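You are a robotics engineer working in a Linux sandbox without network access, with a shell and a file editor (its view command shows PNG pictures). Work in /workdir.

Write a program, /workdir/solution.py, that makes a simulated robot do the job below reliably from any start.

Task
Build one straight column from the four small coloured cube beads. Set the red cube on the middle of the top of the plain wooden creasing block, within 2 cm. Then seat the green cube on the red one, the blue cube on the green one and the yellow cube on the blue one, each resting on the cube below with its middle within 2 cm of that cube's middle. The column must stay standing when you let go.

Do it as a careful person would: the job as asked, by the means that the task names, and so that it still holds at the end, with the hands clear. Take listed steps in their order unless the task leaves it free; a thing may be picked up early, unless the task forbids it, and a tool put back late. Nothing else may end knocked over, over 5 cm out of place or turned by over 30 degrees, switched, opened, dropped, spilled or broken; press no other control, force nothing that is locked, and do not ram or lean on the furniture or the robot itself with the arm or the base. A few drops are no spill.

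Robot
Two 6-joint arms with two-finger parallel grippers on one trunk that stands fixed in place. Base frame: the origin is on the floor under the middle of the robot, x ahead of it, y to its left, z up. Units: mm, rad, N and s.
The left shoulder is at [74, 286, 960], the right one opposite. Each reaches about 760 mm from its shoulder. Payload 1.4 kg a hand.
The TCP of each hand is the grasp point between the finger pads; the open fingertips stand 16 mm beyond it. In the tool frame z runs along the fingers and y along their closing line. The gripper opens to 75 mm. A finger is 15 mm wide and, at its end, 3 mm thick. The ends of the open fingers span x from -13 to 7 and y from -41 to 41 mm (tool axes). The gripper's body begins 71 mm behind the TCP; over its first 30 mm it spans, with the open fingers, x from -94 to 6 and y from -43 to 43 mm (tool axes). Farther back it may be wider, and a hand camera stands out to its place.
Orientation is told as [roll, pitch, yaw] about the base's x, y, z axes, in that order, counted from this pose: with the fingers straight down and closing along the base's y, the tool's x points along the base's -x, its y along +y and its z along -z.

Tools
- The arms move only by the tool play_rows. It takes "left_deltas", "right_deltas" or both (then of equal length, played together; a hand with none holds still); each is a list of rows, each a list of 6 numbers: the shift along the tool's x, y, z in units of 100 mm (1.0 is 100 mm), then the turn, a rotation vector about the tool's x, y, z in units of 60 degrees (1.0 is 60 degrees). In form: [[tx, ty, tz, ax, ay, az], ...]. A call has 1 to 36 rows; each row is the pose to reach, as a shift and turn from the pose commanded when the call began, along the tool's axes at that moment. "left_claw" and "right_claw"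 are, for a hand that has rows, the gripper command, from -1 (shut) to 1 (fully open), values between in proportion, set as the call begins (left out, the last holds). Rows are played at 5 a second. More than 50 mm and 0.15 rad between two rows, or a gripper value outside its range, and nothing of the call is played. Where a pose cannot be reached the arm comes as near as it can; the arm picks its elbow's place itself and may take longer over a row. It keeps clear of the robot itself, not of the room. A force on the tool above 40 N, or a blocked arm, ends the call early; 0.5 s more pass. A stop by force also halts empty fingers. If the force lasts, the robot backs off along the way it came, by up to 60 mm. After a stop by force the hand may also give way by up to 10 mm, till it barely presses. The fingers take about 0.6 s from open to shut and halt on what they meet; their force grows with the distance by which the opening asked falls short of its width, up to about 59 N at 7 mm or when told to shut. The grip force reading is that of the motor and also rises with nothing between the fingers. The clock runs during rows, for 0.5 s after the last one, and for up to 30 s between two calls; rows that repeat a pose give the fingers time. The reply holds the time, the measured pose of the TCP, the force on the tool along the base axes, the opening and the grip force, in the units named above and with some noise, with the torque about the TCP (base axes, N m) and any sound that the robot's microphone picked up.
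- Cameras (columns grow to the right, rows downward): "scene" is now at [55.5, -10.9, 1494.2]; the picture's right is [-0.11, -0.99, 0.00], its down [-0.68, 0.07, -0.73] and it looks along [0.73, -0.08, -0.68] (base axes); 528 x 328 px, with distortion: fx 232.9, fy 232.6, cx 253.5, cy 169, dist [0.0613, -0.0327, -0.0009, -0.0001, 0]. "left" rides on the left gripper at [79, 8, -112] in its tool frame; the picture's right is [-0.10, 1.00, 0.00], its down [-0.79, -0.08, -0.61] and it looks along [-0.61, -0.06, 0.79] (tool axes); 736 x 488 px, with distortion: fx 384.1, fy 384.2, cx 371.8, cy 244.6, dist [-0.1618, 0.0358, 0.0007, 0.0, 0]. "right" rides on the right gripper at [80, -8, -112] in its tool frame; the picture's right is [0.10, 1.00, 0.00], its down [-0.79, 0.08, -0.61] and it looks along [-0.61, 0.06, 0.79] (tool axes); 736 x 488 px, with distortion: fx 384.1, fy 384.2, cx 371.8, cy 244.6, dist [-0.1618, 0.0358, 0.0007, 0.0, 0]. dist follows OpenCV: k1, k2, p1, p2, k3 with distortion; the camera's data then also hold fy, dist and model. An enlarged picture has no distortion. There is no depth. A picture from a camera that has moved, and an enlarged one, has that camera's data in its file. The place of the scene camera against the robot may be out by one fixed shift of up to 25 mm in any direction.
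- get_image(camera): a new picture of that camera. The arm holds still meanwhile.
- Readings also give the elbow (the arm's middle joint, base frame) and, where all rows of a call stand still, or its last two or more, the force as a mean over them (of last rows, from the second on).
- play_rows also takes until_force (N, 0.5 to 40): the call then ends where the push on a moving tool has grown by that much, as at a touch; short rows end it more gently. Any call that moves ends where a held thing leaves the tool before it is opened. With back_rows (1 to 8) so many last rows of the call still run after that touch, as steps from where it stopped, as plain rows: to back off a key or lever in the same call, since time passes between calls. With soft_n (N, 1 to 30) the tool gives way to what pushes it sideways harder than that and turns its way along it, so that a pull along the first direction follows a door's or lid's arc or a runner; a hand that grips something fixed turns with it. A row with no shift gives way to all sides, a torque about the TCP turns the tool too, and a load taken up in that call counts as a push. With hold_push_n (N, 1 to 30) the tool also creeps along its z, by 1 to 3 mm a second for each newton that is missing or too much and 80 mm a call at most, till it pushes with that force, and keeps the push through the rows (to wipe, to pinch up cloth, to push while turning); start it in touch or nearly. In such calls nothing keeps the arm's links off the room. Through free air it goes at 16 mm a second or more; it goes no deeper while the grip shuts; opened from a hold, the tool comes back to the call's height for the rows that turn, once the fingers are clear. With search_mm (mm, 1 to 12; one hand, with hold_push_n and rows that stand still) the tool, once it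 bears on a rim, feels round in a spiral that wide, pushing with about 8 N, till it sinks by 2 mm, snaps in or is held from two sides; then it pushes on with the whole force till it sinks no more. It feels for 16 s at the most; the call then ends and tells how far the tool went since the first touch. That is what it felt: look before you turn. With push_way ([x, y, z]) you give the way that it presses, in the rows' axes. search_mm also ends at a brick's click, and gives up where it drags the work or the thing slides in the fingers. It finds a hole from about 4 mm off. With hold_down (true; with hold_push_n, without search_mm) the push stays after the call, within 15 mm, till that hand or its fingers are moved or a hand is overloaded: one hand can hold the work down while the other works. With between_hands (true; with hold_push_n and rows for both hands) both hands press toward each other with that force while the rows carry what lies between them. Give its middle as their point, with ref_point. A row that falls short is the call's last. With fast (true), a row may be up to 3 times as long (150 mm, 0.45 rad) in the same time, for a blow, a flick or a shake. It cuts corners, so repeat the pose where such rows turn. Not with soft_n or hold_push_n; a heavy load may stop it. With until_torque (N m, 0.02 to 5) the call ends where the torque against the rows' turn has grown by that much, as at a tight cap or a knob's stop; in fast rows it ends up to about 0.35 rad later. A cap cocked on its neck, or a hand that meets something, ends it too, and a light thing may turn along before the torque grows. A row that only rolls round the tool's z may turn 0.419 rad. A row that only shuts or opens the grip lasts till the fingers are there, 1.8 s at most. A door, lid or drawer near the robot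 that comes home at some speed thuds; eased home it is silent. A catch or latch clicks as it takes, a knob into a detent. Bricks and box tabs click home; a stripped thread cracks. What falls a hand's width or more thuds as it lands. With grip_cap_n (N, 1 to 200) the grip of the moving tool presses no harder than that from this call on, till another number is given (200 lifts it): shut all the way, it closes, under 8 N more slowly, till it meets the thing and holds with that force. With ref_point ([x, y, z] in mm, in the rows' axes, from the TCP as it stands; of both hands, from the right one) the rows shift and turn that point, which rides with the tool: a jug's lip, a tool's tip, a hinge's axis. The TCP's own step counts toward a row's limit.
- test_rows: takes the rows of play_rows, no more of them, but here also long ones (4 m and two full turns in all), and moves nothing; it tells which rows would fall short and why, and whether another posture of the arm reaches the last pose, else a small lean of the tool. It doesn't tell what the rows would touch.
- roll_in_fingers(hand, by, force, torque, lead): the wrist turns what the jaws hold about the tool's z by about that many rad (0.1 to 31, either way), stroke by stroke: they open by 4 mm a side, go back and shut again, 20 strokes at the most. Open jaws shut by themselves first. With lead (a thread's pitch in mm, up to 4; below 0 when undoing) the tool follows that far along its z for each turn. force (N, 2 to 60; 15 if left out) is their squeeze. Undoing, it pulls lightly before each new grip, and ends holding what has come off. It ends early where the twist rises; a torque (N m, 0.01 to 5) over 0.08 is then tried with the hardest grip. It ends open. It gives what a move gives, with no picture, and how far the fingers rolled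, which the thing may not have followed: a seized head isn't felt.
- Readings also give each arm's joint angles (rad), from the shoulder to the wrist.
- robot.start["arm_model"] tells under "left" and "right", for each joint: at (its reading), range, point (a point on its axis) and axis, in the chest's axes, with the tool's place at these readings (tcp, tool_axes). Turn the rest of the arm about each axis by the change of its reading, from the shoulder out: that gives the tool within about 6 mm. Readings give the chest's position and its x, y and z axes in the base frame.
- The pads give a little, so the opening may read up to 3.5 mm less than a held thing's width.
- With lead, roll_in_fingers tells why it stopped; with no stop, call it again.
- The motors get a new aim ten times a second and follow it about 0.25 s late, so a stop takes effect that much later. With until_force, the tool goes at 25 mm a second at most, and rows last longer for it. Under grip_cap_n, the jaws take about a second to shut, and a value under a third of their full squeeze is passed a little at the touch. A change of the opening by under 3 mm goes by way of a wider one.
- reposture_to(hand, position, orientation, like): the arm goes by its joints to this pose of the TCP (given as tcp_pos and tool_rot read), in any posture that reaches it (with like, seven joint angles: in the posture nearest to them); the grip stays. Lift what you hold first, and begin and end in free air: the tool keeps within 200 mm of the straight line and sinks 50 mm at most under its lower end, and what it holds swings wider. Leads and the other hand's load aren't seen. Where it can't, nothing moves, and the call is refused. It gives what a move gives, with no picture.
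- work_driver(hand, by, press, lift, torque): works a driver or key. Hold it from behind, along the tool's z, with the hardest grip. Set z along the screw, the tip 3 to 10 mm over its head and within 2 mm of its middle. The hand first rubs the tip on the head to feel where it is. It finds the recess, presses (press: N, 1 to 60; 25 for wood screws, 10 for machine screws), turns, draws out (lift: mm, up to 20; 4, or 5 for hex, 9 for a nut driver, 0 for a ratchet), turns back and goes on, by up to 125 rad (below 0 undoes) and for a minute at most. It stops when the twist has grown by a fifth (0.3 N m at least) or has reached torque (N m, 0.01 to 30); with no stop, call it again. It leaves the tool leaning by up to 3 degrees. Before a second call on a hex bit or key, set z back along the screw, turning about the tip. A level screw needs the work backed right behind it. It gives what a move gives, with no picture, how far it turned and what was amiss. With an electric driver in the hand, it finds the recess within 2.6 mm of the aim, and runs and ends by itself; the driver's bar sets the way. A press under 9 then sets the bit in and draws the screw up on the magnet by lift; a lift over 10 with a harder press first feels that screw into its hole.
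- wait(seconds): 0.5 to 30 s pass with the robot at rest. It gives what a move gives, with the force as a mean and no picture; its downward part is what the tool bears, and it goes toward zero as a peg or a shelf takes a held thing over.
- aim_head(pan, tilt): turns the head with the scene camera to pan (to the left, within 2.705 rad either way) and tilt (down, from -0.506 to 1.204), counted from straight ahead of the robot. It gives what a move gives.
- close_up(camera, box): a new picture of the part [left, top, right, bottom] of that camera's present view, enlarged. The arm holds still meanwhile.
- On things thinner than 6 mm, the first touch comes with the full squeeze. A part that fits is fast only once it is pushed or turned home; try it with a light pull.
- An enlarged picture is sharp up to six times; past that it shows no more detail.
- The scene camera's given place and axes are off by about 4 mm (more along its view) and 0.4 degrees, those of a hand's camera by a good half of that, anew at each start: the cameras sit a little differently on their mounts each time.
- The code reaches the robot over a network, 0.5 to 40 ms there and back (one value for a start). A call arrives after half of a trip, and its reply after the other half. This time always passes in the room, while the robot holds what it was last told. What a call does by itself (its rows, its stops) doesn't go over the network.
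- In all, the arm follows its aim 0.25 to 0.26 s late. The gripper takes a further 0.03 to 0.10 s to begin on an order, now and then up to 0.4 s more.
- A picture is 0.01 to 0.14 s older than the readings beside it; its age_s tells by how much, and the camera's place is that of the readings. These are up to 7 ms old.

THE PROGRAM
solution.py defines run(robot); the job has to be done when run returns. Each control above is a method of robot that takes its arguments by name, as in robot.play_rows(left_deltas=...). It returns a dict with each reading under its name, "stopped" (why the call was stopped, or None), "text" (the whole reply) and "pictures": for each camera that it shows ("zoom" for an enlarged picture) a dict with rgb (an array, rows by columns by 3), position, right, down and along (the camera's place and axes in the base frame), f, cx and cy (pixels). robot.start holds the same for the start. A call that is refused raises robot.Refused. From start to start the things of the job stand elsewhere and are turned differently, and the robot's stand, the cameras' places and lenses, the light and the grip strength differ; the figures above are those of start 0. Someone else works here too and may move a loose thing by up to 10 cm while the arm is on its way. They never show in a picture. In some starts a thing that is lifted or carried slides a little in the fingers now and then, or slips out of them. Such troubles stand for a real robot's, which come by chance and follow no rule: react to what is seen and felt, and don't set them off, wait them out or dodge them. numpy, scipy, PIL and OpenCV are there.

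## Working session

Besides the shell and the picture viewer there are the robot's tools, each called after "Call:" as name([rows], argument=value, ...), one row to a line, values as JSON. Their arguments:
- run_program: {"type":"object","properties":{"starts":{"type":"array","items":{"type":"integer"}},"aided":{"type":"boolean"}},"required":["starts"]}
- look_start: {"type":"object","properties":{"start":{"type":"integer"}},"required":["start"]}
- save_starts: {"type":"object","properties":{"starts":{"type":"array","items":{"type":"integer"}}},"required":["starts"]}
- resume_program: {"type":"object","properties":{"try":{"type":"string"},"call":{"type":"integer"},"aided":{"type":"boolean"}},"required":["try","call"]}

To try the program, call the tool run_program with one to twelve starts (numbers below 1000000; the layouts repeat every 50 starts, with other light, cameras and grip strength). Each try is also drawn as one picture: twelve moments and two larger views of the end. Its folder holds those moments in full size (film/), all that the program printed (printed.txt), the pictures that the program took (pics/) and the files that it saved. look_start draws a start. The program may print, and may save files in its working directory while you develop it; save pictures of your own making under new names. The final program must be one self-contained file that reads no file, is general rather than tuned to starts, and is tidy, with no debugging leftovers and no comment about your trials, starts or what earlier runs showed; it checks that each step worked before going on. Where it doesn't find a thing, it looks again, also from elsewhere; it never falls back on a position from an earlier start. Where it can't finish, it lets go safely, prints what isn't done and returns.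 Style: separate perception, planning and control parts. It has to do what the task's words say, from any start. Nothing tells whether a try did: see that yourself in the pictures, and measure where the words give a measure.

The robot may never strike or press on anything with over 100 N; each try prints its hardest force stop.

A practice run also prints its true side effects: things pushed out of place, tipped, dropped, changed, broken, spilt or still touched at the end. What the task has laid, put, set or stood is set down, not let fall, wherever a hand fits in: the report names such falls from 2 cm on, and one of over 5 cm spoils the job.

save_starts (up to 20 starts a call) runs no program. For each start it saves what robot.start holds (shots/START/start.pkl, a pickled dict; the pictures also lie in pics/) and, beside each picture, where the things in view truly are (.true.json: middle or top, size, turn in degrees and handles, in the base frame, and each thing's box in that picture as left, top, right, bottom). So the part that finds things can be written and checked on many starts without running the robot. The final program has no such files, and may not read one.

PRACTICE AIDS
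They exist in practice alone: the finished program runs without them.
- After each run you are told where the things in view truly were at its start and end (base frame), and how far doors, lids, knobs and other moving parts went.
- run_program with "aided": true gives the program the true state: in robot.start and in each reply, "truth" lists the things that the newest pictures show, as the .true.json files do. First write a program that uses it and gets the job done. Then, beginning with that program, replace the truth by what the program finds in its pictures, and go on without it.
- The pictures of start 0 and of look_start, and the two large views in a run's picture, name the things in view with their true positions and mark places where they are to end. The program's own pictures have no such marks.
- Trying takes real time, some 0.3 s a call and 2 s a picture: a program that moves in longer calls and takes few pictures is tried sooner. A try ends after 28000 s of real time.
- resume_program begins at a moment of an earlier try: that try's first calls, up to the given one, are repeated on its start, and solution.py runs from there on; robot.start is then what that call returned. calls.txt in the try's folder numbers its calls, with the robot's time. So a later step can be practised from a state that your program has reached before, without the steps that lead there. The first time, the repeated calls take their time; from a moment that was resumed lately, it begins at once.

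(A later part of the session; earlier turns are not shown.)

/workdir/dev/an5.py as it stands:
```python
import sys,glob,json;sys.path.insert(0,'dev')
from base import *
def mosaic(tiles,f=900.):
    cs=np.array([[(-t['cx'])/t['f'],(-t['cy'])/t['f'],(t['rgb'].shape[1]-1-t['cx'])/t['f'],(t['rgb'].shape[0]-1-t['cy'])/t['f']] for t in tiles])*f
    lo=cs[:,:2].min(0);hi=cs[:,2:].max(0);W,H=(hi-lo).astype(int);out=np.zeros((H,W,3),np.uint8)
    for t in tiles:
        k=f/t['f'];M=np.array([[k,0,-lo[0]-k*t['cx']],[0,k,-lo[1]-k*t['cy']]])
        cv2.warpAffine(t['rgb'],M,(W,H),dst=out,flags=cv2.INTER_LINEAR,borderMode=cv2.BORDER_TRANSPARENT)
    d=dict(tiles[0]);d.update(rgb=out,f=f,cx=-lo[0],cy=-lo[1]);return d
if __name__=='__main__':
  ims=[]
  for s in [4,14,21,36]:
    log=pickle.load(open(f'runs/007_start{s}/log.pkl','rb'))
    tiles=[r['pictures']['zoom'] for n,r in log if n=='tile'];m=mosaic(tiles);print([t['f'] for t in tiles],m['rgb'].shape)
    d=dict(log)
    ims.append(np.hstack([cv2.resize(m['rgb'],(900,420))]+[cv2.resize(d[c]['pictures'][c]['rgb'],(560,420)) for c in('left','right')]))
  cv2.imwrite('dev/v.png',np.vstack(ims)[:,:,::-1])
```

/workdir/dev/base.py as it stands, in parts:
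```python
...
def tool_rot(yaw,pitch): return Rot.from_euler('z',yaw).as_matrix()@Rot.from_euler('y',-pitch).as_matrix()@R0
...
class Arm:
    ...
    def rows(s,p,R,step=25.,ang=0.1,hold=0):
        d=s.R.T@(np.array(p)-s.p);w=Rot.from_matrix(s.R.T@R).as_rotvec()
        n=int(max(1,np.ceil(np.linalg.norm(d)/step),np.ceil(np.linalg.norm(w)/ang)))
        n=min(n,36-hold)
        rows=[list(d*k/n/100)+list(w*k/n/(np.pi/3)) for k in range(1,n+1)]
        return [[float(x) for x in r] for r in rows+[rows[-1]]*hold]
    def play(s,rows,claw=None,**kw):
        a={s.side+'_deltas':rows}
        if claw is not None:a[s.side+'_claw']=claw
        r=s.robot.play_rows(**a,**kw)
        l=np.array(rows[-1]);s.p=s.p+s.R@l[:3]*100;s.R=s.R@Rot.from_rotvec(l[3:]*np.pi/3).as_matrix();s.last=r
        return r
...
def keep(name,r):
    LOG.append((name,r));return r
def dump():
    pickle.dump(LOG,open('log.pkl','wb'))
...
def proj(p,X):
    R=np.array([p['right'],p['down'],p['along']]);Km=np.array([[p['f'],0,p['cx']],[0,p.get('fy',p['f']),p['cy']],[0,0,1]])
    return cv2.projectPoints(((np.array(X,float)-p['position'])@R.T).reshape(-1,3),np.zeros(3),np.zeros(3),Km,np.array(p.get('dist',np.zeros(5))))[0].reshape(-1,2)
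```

View /workdir/dev/v.png

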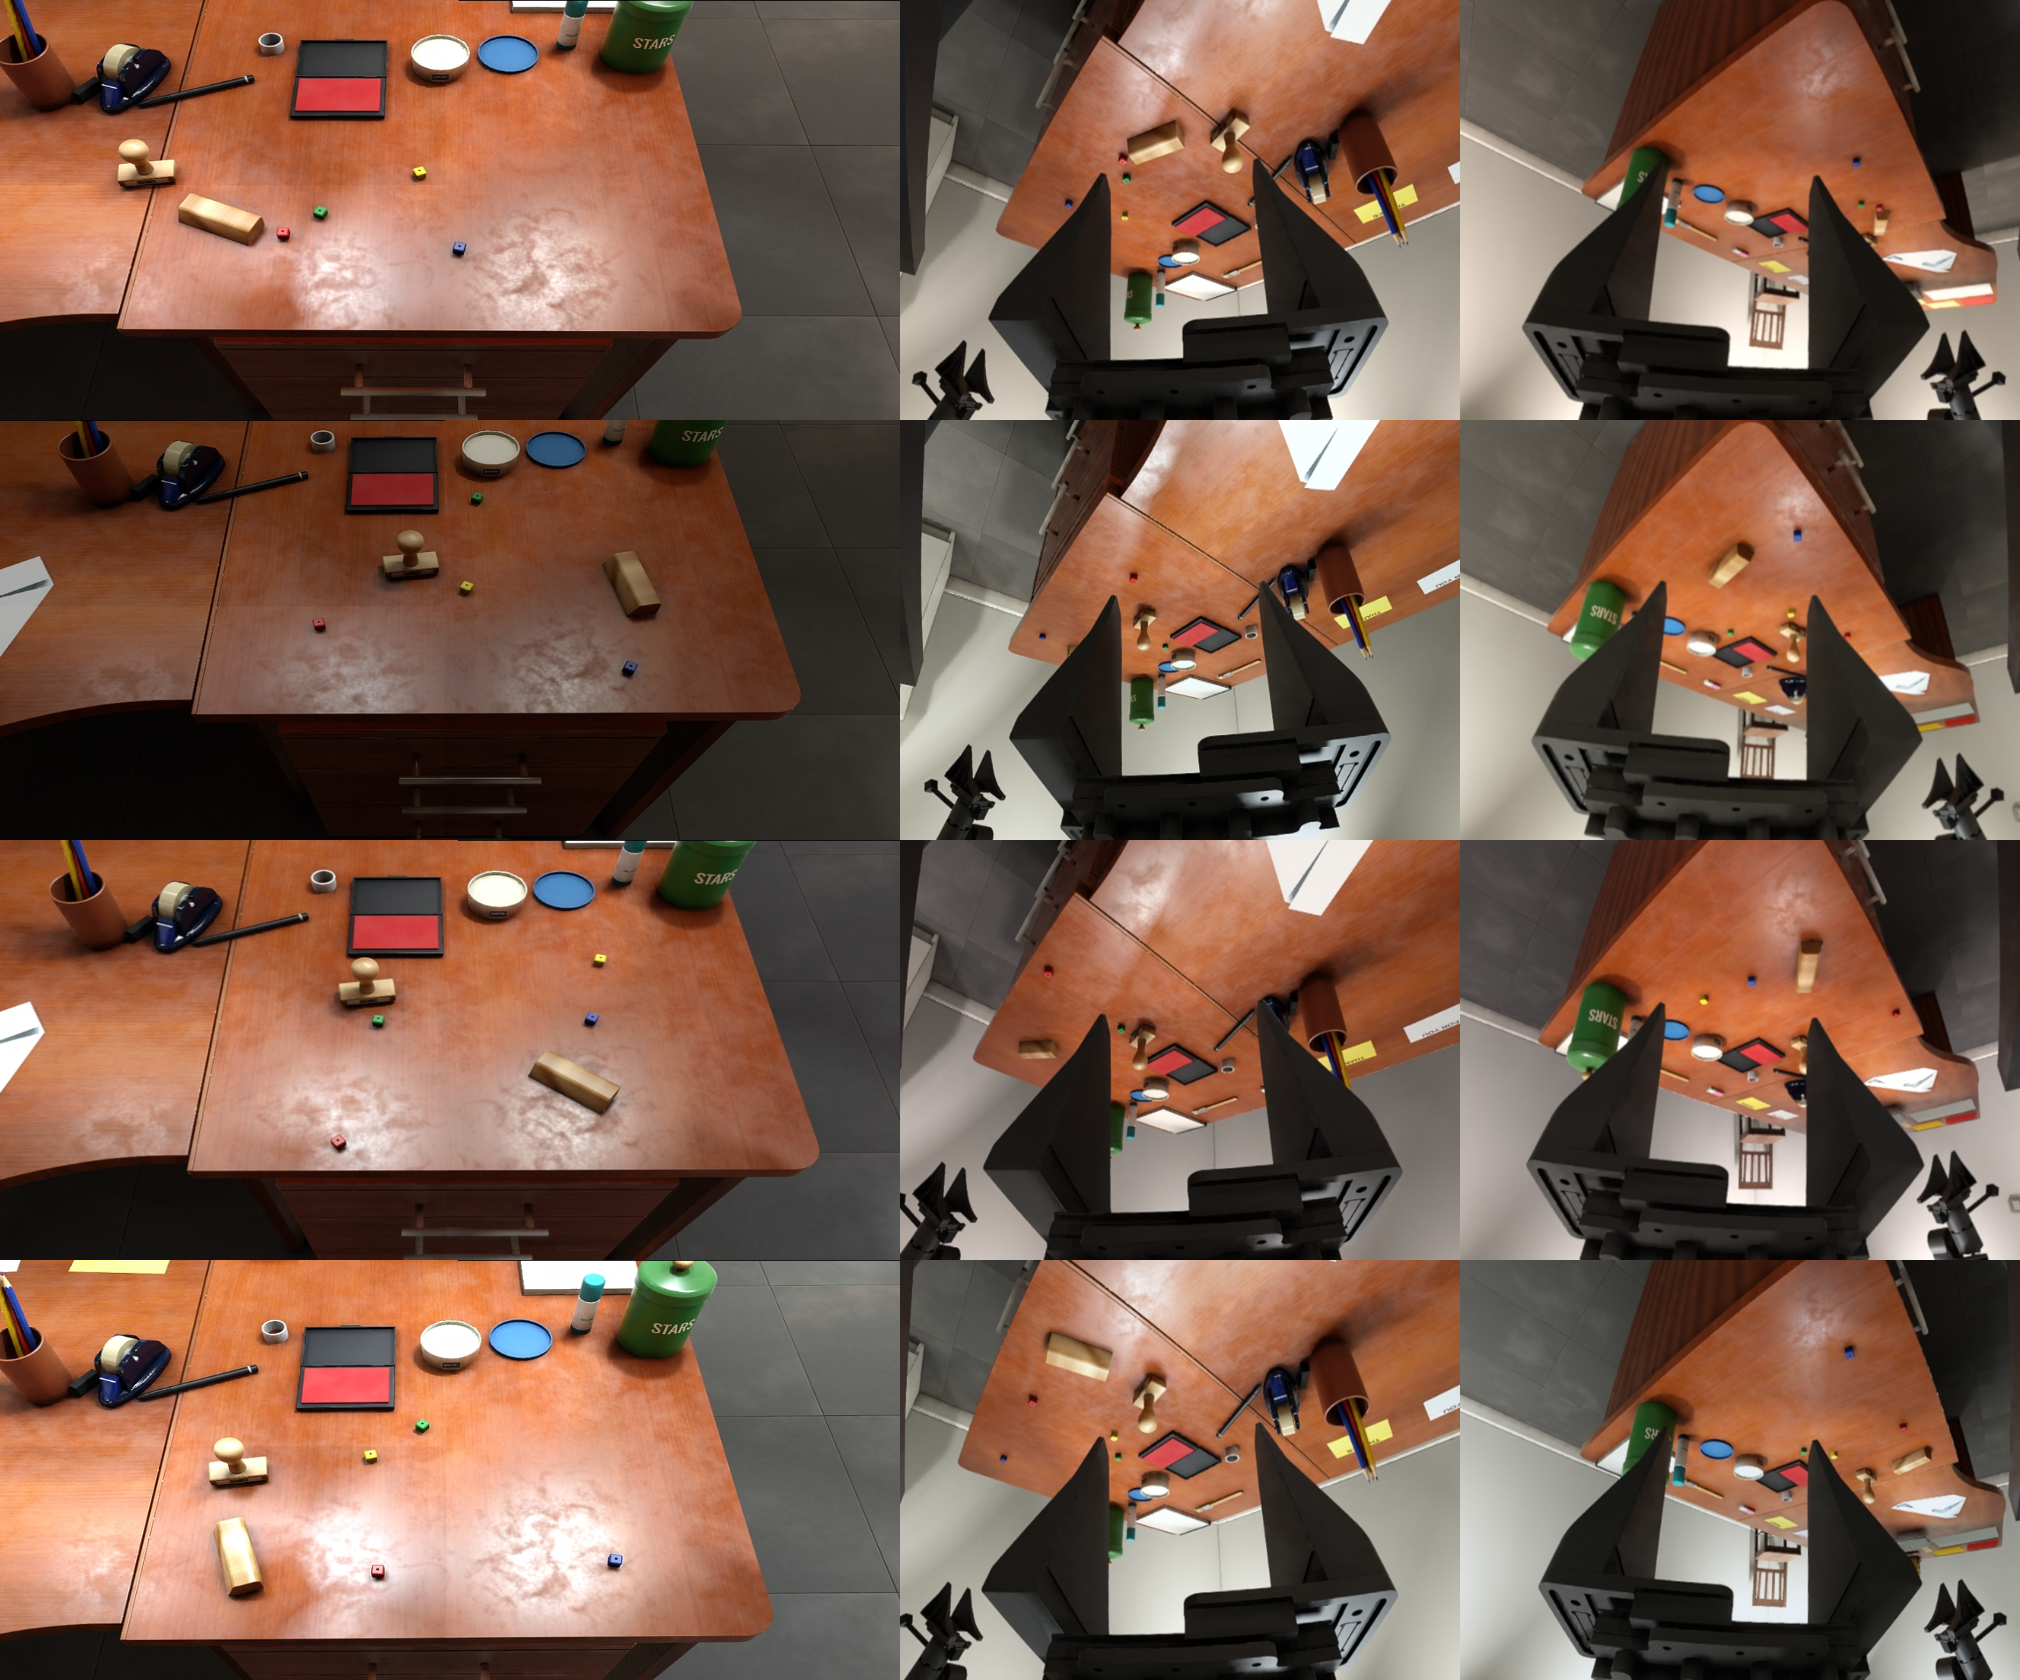

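```bash
cd /workdir; cat > dev/an6.py <<'EOF'
import sys,glob,json;sys.path.insert(0,'dev')
from base import *
from an5 import mosaic
np.set_printoptions(linewidth=200,suppress=True,precision=2)
ims=[];crops=[]
for s in [4, 9, 14, 15, 21, 22, 23, 29, 30, 33, 36, 39]:
    log=pickle.load(open(f'runs/007_start{s}/log.pkl','rb'))
    tiles=[r['pictures']['zoom'] for n,r in log if n=='tile'];m=mosaic(tiles)
    T=dict(log)['scene']['truth'];T=T['things'] if isinstance(T,dict) else T
    beads=[t for t in T if t['name']=='bead'];blk=[t for t in T if t['name']=='creasing block'][0]
    im=cv2.GaussianBlur(m['rgb'].astype(np.float32)/255,(0,0),0.8)
    hsv=cv2.cvtColor(im,cv2.COLOR_RGB2HSV);h=(hsv[...,0]+60)%360-60
    u=proj(m,[[blk['centre'][0]*0+500,-100,740]])[0].astype(int)
    reg=h[u[1]-70:u[1]+90,u[0]-150:u[0]+120];sat=hsv[u[1]-70:u[1]+90,u[0]-150:u[0]+120,1]
    ub=proj(m,blk['centre'])[0].astype(int)
    fl=im[300:400,-60:-10].reshape(-1,3).mean(0)
    print(s,'desk hue',np.percentile(reg[sat>.15],[3,20,50,80,95]).round(),'floor',fl/fl.mean())
    row=[]
    for b in beads+[blk]:
        u=proj(m,b['centre'])[0];w=70 if b is not blk else 140
        c=cv2.getRectSubPix(m['rgb'],(w,w),tuple(map(float,u)));hh=cv2.getRectSubPix(h,(w,w),tuple(map(float,u)))
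        row+=[cv2.resize(c,(140,140),interpolation=cv2.INTER_NEAREST),cv2.resize(cv2.applyColorMap(np.clip((hh+20)/90*255,0,255).astype(np.uint8),cv2.COLORMAP_JET)[:,:,::-1],(140,140),interpolation=cv2.INTER_NEAREST)]
    crops.append(np.hstack(row))
cv2.imwrite('dev/v.png',np.vstack(crops)[:,:,::-1])
EOF
python3 dev/an6.py
```

```text
4 desk hue [12. 14. 16. 17. 19.] floor [1.07 1.   0.93]
9 desk hue [12. 15. 17. 19. 33.] floor [1.01 1.02 0.98]
14 desk hue [15. 16. 17. 18. 20.] floor [1.1  1.01 0.89]
15 desk hue [16. 17. 18. 20. 28.] floor [1.05 1.02 0.94]
21 desk hue [15. 16. 17. 19. 32.] floor [1.02 1.   0.98]
22 desk hue [14. 16. 18. 19. 28.] floor [1.05 1.01 0.93]
23 desk hue [ 3.  9. 14. 17. 28.] floor [1.04 0.99 0.97]
29 desk hue [19. 20. 21. 23. 26.] floor [0.95 1.01 1.04]
30 desk hue [12. 15. 17. 20. 28.] floor [1.08 1.   0.91]
33 desk hue [14. 17. 18. 20. 36.] floor [1.06 1.02 0.92]
36 desk hue [14. 16. 18. 20. 22.] floor [1.   1.02 0.98]
39 desk hue [ 4.  9. 14. 17. 19.] floor [0.99 0.99 1.02]Traceback (most recent call last):
  File "/workdir/dev/an6.py", line 24, in <module>
    cv2.imwrite('dev/v.png',np.vstack(crops)[:,:,::-1])
                            ~~~~~~~~~^^^^^^^
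    return _nx.concatenate(arrs, 0, dtype=dtype, casting=casting)
           ~~~~~~~~~~~~~~~^^^^^^^^^^^^^^^^^^^^^^^^^^^^^^^^^^^^^^^
ValueError: all the input array dimensions except for the concatenation axis must match exactly, but along dimension 1, the array at index 0 has size 1120 and the array at index 1 has size 1400
```

View /workdir/dev/v.png

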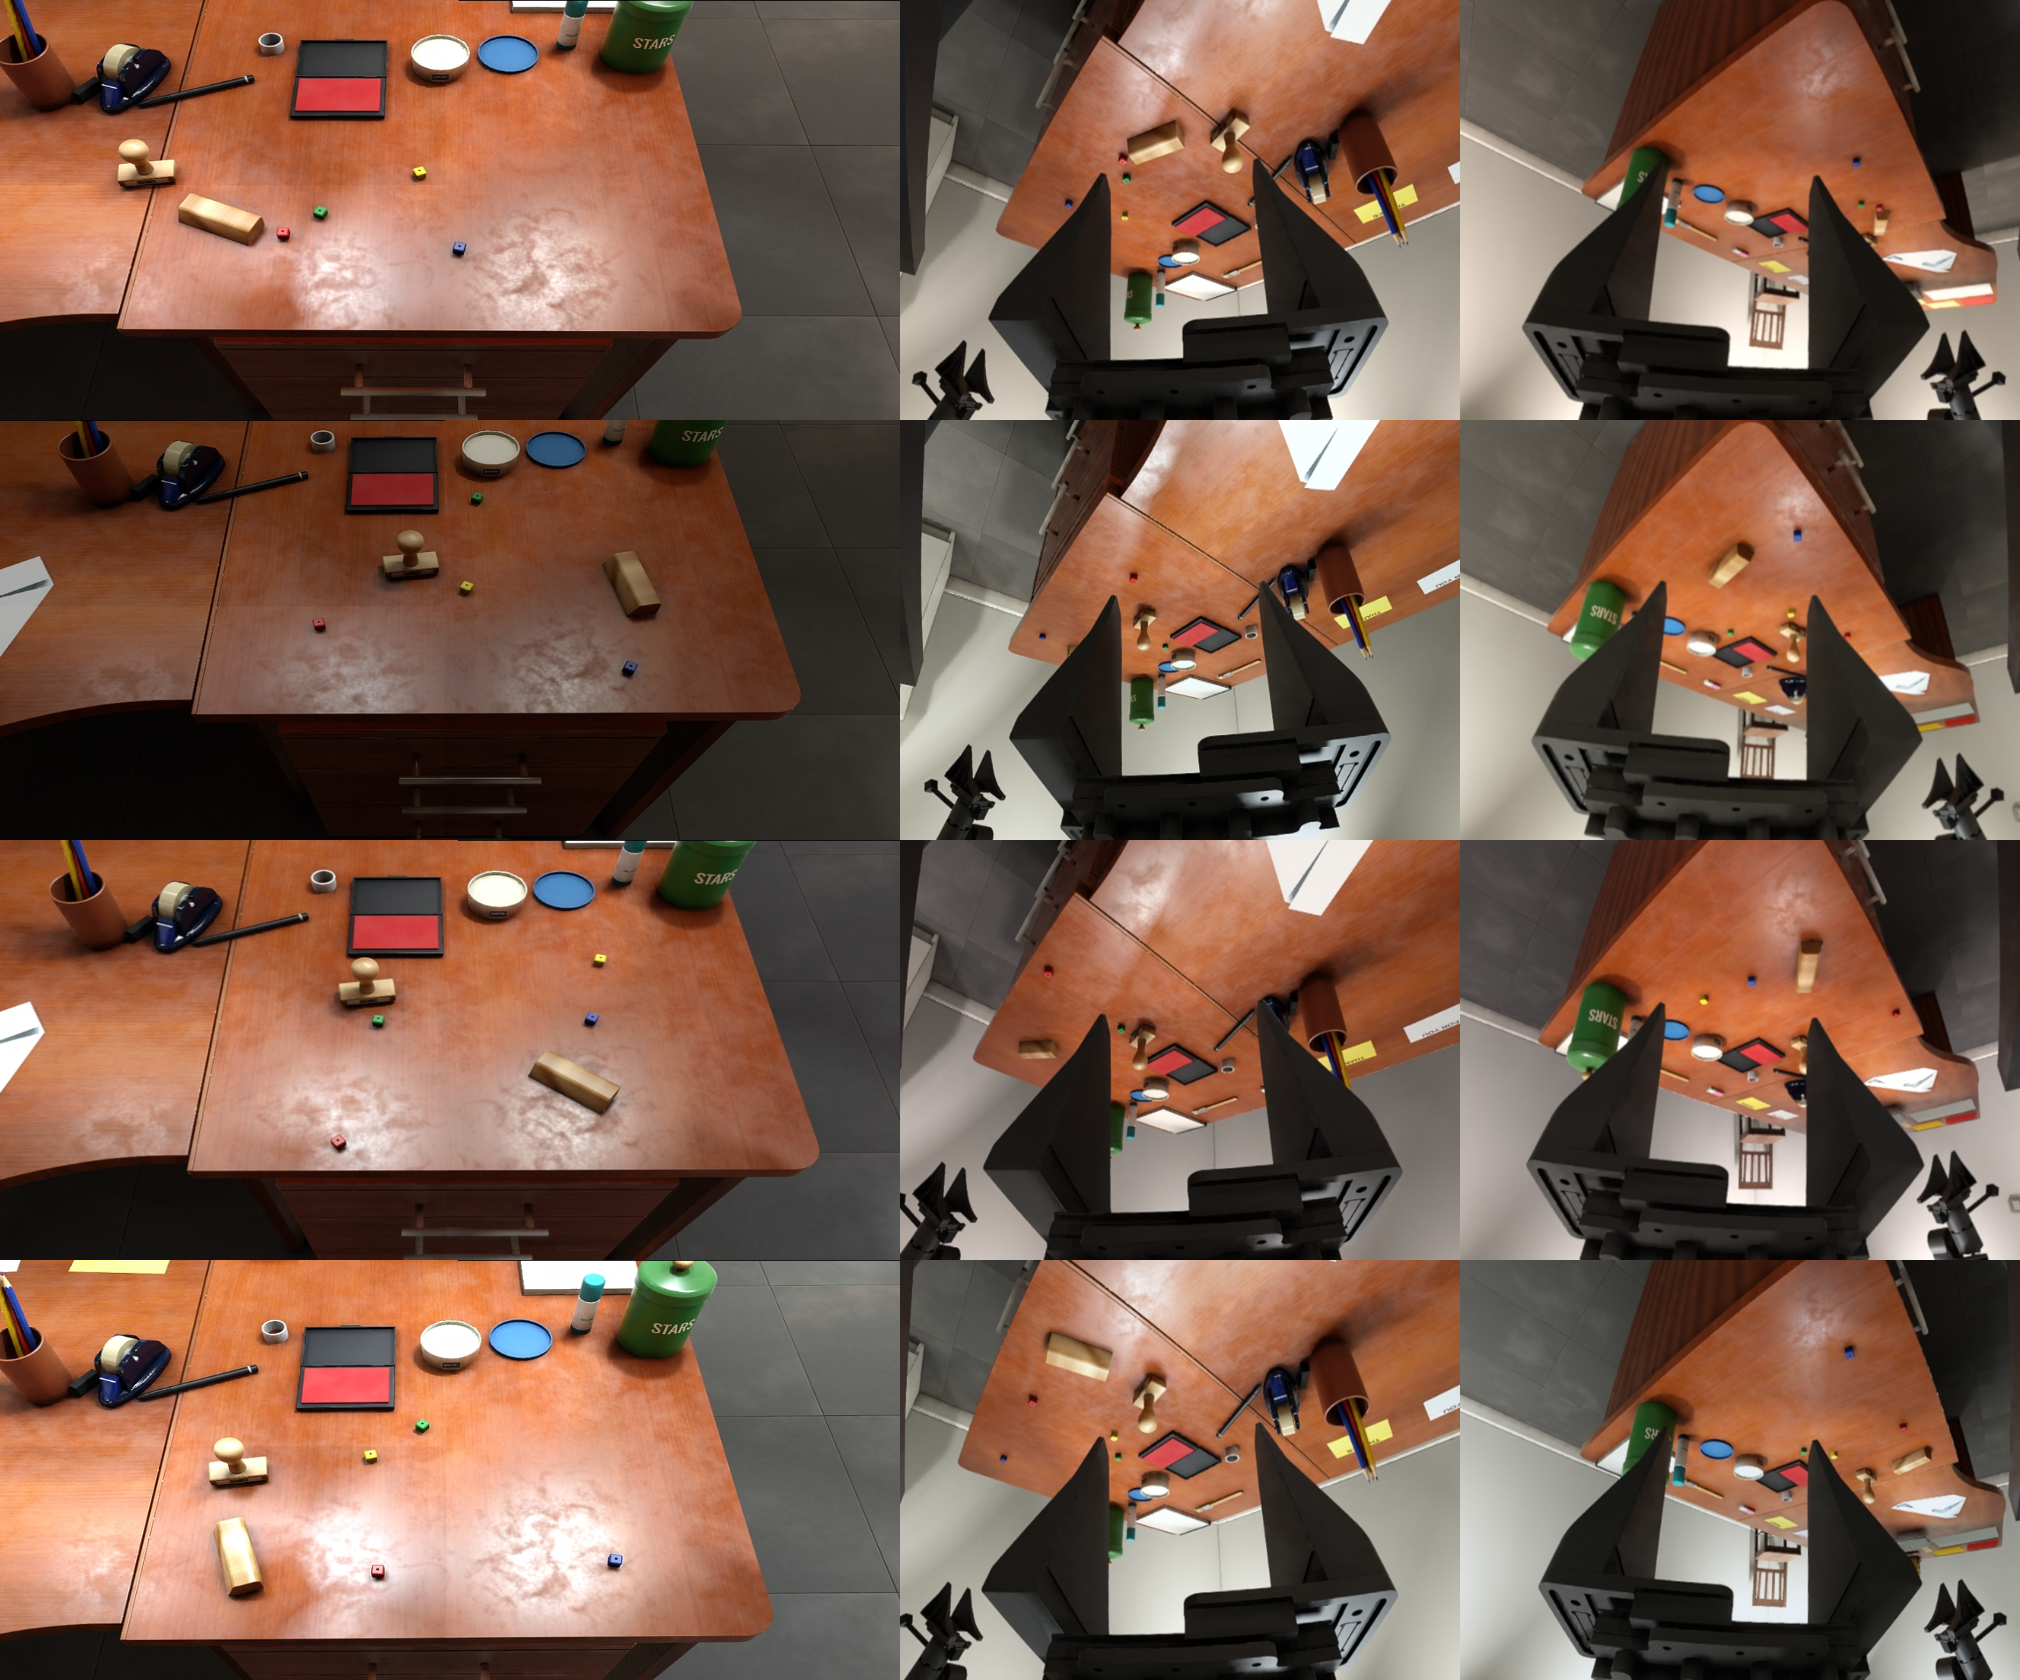

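```bash
cd /workdir; rm dev/v.png; sed -i 's/    crops.append(np.hstack(row))/    crops.append(np.hstack(([np.zeros_like(row[0])]*10+row)[-10:]))/; s/for s in \[4, 9, 14, 15, 21, 22, 23, 29, 30, 33, 36, 39\]/for s in [14, 15, 23, 29, 30, 36, 39]/' dev/an6.py; python3 dev/an6.py >/dev/null
```

```text
(no output)
```

View /workdir/dev/v.png

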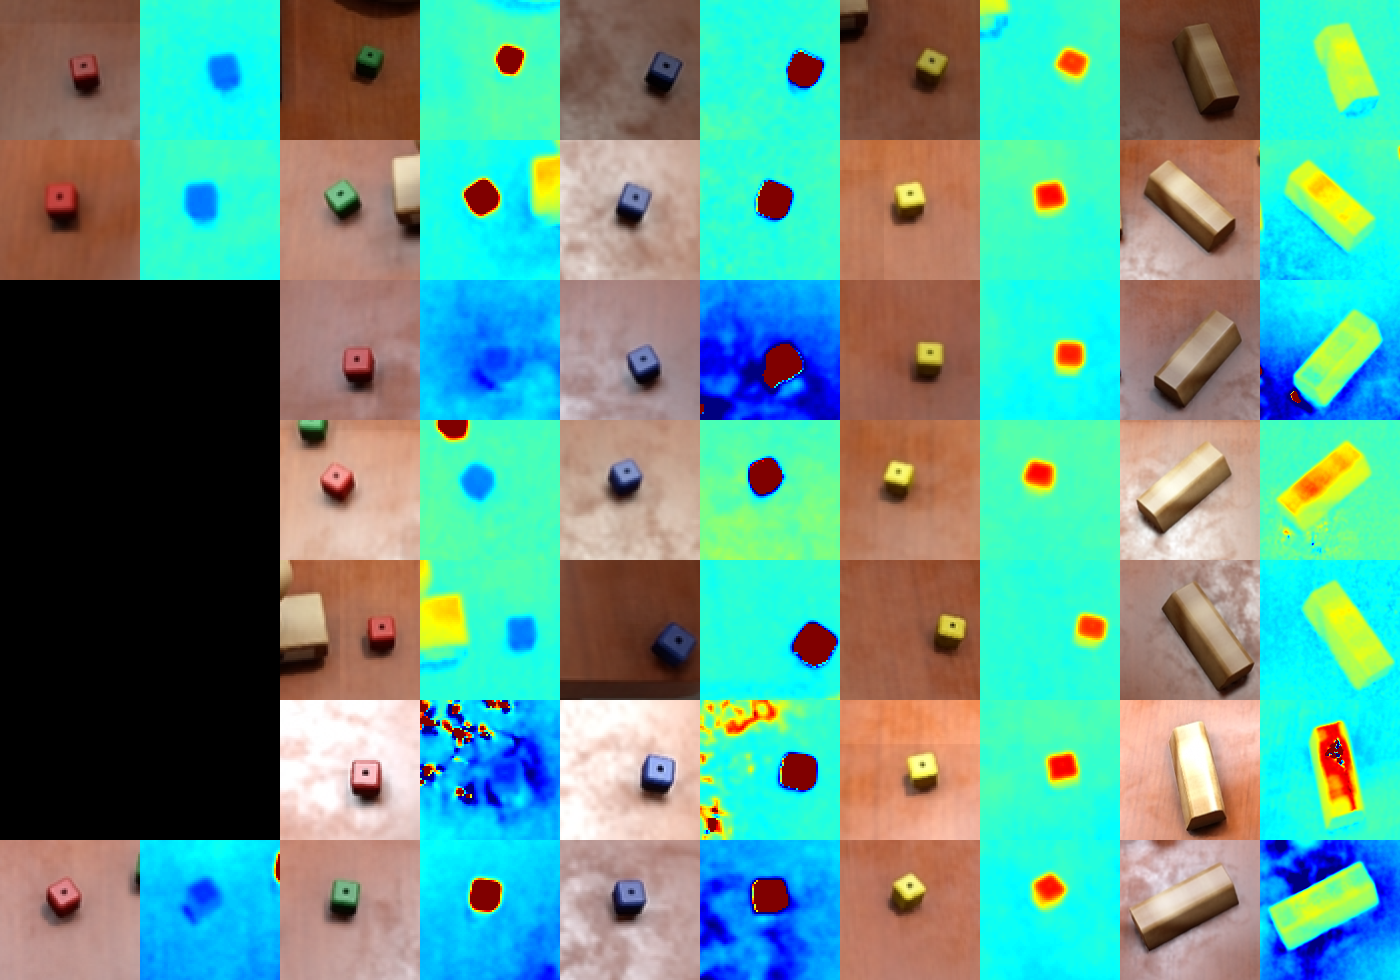

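```bash
cd /workdir; cat > dev/e6.py <<'EOF'
def score(rgb,c):
    L=np.log(cv2.GaussianBlur(rgb.astype(np.float32),(0,0),1)+12);a=L[...,0]-L[...,1];b=L[...,1]-L[...,2]
    return {'red':np.minimum(.75*a-b,a)-.2,'green':np.minimum(-a,b)-.05,'blue':np.minimum(-b-.1,-a+.1),'yellow':np.minimum(b-3*np.abs(a),1)-.25}[c]
def run(robot):
    L=Arm(robot,'left');R=Arm(robot,'right')
    keep('start',robot.start)
    for A,sg in ((L,1),(R,-1)):
        A.play(A.rows([A.p[0],A.p[1],1000],A.R,step=40))
        A.play(A.rows([340,sg*400,990],tool_rot(-sg*0.75,0.45),step=40))
    robot.aim_head(pan=0.0,tilt=1.0)
    T=robot.get_image(camera='scene')['truth'];T=T['things'] if isinstance(T,dict) else T
    beads=[t for t in T if t['name']=='bead'];blk=[t for t in T if t['name']=='creasing block'][0]
    for c,b in zip(['red','green','blue','yellow'],beads):
        X=np.array(b['centre']);d=X[:2]-[60,-300];az=np.arctan2(d[1],d[0]);rad=np.hypot(*d)
        yaw=az+(np.radians(b['yaw'])-az+np.pi/4)%(np.pi/2)-np.pi/4
        pit=max(0.4,(rad-480)/250)
        if pit>0.6: yaw=az
        Rr=tool_rot(yaw,pit)
        R.play(R.rows(X+[0,0,150],Rr,step=40),claw=1)
        for h in (70,42):
            R.play(R.rows(X+[0,0,h]-Rr@[3,0,12],Rr,step=15),claw=1 if h==70 else -0.2)
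            r=keep('full',robot.get_image(camera='right'));p=r['pictures']['right']
            if h==70: keep('tips',robot.close_up(camera='right',box=[240,100,500,272]))
            u=proj(p,X)[0];m=(score(p['rgb'],c)>0).astype(np.uint8)
            n,l,st,cc=cv2.connectedComponentsWithStats(m)
            ks=[k for k in range(1,n) if 100<st[k,4]<2500]
            if not ks: print('none',c);continue
            k=min(ks,key=lambda k:np.linalg.norm(cc[k]-u));x,y=cc[k];y=max(y,41)
            r=robot.close_up(camera='right',box=[int(x-61),int(y-40),int(x+61),int(y+41)]);r['bead']=b;r['colour']=c;keep('bead',r)
        R.play(R.rows(R.p+[0,0,110],Rr,step=40))
    X=np.array(blk['centre']);d=X[:2]-[60,-300];az=np.arctan2(d[1],d[0]);y0=az+(np.radians(blk['yaw'])-az+np.pi/2)%np.pi-np.pi/2
    for yaw,pit,back in((y0,0.85,40),(az,0.4,0),(az+0.6,0.4,0)):
        Rr=tool_rot(yaw,pit);off=-back*np.array([np.cos(yaw),np.sin(yaw),0])
        R.play(R.rows(X+off+[0,0,150],Rr,step=40),claw=1)
        R.play(R.rows(X+off+[0,0,75],Rr,step=15))
        r=robot.close_up(camera='right',box=[210,0,530,212]);r['block']=blk;keep('block',r)
        R.play(R.rows(X+off+[0,0,150],Rr,step=40))
    dump()
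EOF
cat dev/base.py dev/e6.py > solution.py
```

```text
(no output)
```

Call:
run_program(starts=[0,25,12], aided=true)

```text
start 0: the program ran to its end; ended at 46 s after 54 calls; force stops 0; side effects: none; picture: runs/008_start0/film.png
truly, at the start (base frame, mm): bead middle [416.0, -156.0, 746.0], turned -24.0 degrees; creasing block middle [464.0, -261.0, 752.0], turned 138.0 degrees; bead middle [673.0, -86.0, 746.0], turned -69.0 degrees; bead middle [550.0, -220.0, 746.0], turned 102.0 degrees; bead middle [715.0, -163.0, 746.0], turned -126.0 degrees; rubber stamp middle [570.0, 1.0, 777.0], turned -82.0 degrees
truly, at the end (base frame, mm): bead middle [416.0, -156.0, 746.0], turned -24.0 degrees; creasing block middle [464.0, -261.0, 752.0], turned 138.0 degrees; bead middle [673.0, -86.0, 746.0], turned -69.0 degrees; bead middle [550.0, -220.0, 746.0], turned 102.0 degrees; bead middle [715.0, -163.0, 746.0], turned -126.0 degrees; folded note middle [471.0, 530.0, 744.0]; rubber stamp middle [570.0, 1.0, 777.0], turned -82.0 degrees; sticker tin lid middle [795.0, -322.0, 868.0], turned -80.0 degrees; sticker tin middle [795.0, -322.0, 800.0], turned -80.0 degrees; glue stick cap middle [815.0, -240.0, 822.0], turned -80.0 degrees; glue stick middle [815.0, -240.0, 785.0], turned -80.0 degrees; paste tub lid middle [792.0, -165.0, 743.0], turned -90.0 degrees; paste tub middle [770.0, -80.0, 755.0], turned -90.0 degrees; pencil middle [729.0, 389.0, 827.0], turned -89.0 degrees; colored pencil middle [729.0, 373.0, 827.0], turned -91.0 degrees; colored pencil middle [729.0, 381.0, 826.0], turned -90.0 degrees
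truly, parts that move: top desk pedestal drawer slides from 0 (shut) to 325 (open) mm: 0 at the start, 0 to 0 on the way, 0 at the end; ink pad lid turns from 0 (shut) to 178 (open) degrees: 178 at the start, 178 to 178 on the way, 178 at the end

start 25: the program ran to its end; ended at 47 s after 54 calls; force stops 0; side effects: none; picture: runs/008_start25/film.png
truly, at the start (base frame, mm): bead middle [345.0, -162.0, 746.0], turned 6.0 degrees; creasing block middle [424.0, -228.0, 752.0], turned 72.0 degrees; bead middle [474.0, -219.0, 746.0], turned 140.0 degrees; bead middle [354.0, -223.0, 746.0], turned -137.0 degrees; bead middle [593.0, -231.0, 746.0], turned 33.0 degrees; rubber stamp middle [470.0, -71.0, 777.0], turned -82.0 degrees; ink pad middle [604.0, 40.0, 746.0], turned -90.0 degrees; top desk pedestal drawer middle [428.0, -50.0, 522.0], slid to 0.0 (shut 0.0, open 325.0); black pen middle [618.0, 204.0, 745.0], turned -158.0 degrees; paste tub middle [670.0, -80.0, 755.0], turned -90.0 degrees; pen cap middle [596.0, 259.0, 745.0], turned -158.0 degrees
truly, at the end (base frame, mm): bead middle [345.0, -162.0, 746.0], turned 6.0 degrees; creasing block middle [424.0, -228.0, 752.0], turned 72.0 degrees; bead middle [474.0, -219.0, 746.0], turned 140.0 degrees; bead middle [354.0, -223.0, 746.0], turned -137.0 degrees; bead middle [593.0, -231.0, 746.0], turned 33.0 degrees; rubber stamp middle [470.0, -71.0, 777.0], turned -82.0 degrees; folded note middle [371.0, 530.0, 744.0]; sticker tin lid middle [695.0, -322.0, 868.0], turned -80.0 degrees; glue stick cap middle [715.0, -240.0, 822.0], turned -80.0 degrees; sticker tin middle [695.0, -322.0, 800.0], turned -80.0 degrees; glue stick middle [715.0, -240.0, 785.0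], turned -80.0 degrees; paste tub lid middle [692.0, -165.0, 743.0], turned -90.0 degrees; paste tub middle [670.0, -80.0, 755.0], turned -90.0 degrees; pencil middle [629.0, 390.0, 827.0], turned -89.0 degrees; colored pencil middle [629.0, 373.0, 827.0], turned -91.0 degrees; colored pencil middle [629.0, 381.0, 826.0], turned -90.0 degrees
truly, parts that move: top desk pedestal drawer slides from 0 (shut) to 325 (open) mm: 0 at the start, 0 to 0 on the way, 0 at the end; ink pad lid turns from 0 (shut) to 178 (open) degrees: 178 at the start, 178 to 178 on the way, 178 at the end

start 12: the program ran to its end; ended at 47 s after 54 calls; force stops 0; side effects: none; picture: runs/008_start12/film.png
truly, at the start (base frame, mm): bead middle [418.0, -119.0, 746.0], turned 70.0 degrees; creasing block middle [519.0, -228.0, 752.0], turned 21.0 degrees; bead middle [630.0, -227.0, 746.0], turned 113.0 degrees; bead middle [526.0, -152.0, 746.0], turned -34.0 degrees; bead middle [478.0, -153.0, 746.0], turned 180.0 degrees; rubber stamp middle [570.0, -5.0, 777.0], turned -82.0 degrees
truly, at the end (base frame, mm): bead middle [418.0, -119.0, 746.0], turned 70.0 degrees; creasing block middle [519.0, -228.0, 752.0], turned 21.0 degrees; bead middle [630.0, -227.0, 746.0], turned 113.0 degrees; bead middle [526.0, -152.0, 746.0], turned -34.0 degrees; bead middle [478.0, -153.0, 746.0], turned 180.0 degrees; rubber stamp middle [570.0, -5.0, 777.0], turned -82.0 degrees; sticker tin lid middle [795.0, -222.0, 868.0], turned -80.0 degrees; sticker tin middle [795.0, -222.0, 800.0], turned -80.0 degrees; glue stick cap middle [815.0, -140.0, 822.0], turned -80.0 degrees; glue stick middle [815.0, -140.0, 785.0], turned -80.0 degrees; folded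 note middle [471.0, 630.0, 744.0]; paste tub lid middle [792.0, -65.0, 743.0], turned -90.0 degrees; paste tub middle [770.0, 20.0, 755.0], turned -90.0 degrees; colored pencil middle [729.0, 473.0, 827.0], turned -91.0 degrees; colored pencil middle [729.0, 481.0, 826.0], turned -90.0 degrees; pencil middle [729.0, 490.0, 827.0], turned -89.0 degrees
truly, parts that move: top desk pedestal drawer slides from 0 (shut) to 325 (open) mm: 0 at the start, 0 to 0 on the way, 0 at the end; ink pad lid turns from 0 (shut) to 178 (open) degrees: 178 at the start, 178 to 178 on the way, 178 at the end
```

```bash
cd /workdir; rm -f dev/v.png; python3 -c "
import pickle,glob,numpy as np,cv2
rows=[];bl=[]
for d in sorted(glob.glob('runs/008*')):
    log=pickle.load(open(d+'/log.pkl','rb'))
    b=[cv2.resize(r['pictures']['zoom']['rgb'][80:408,204:532],(240,240),interpolation=cv2.INTER_AREA) for n,r in log if n=='bead']
    rows.append(np.hstack((b+[np.zeros_like(b[0])]*8)[:8]))
    bl+=[cv2.resize(r['pictures']['zoom']['rgb'],(480,320),interpolation=cv2.INTER_AREA) for n,r in log if n=='block']
    t=[r['pictures']['zoom']['rgb'] for n,r in log if n=='tips'][0]
    bl.append(cv2.resize(t,(480,320)))
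cv2.imwrite('dev/v.png',np.vstack(rows+[np.hstack(bl[i*4:i*4+4]) for i in range(3)])[:,:,::-1])
"
```

```text
(no output)
```

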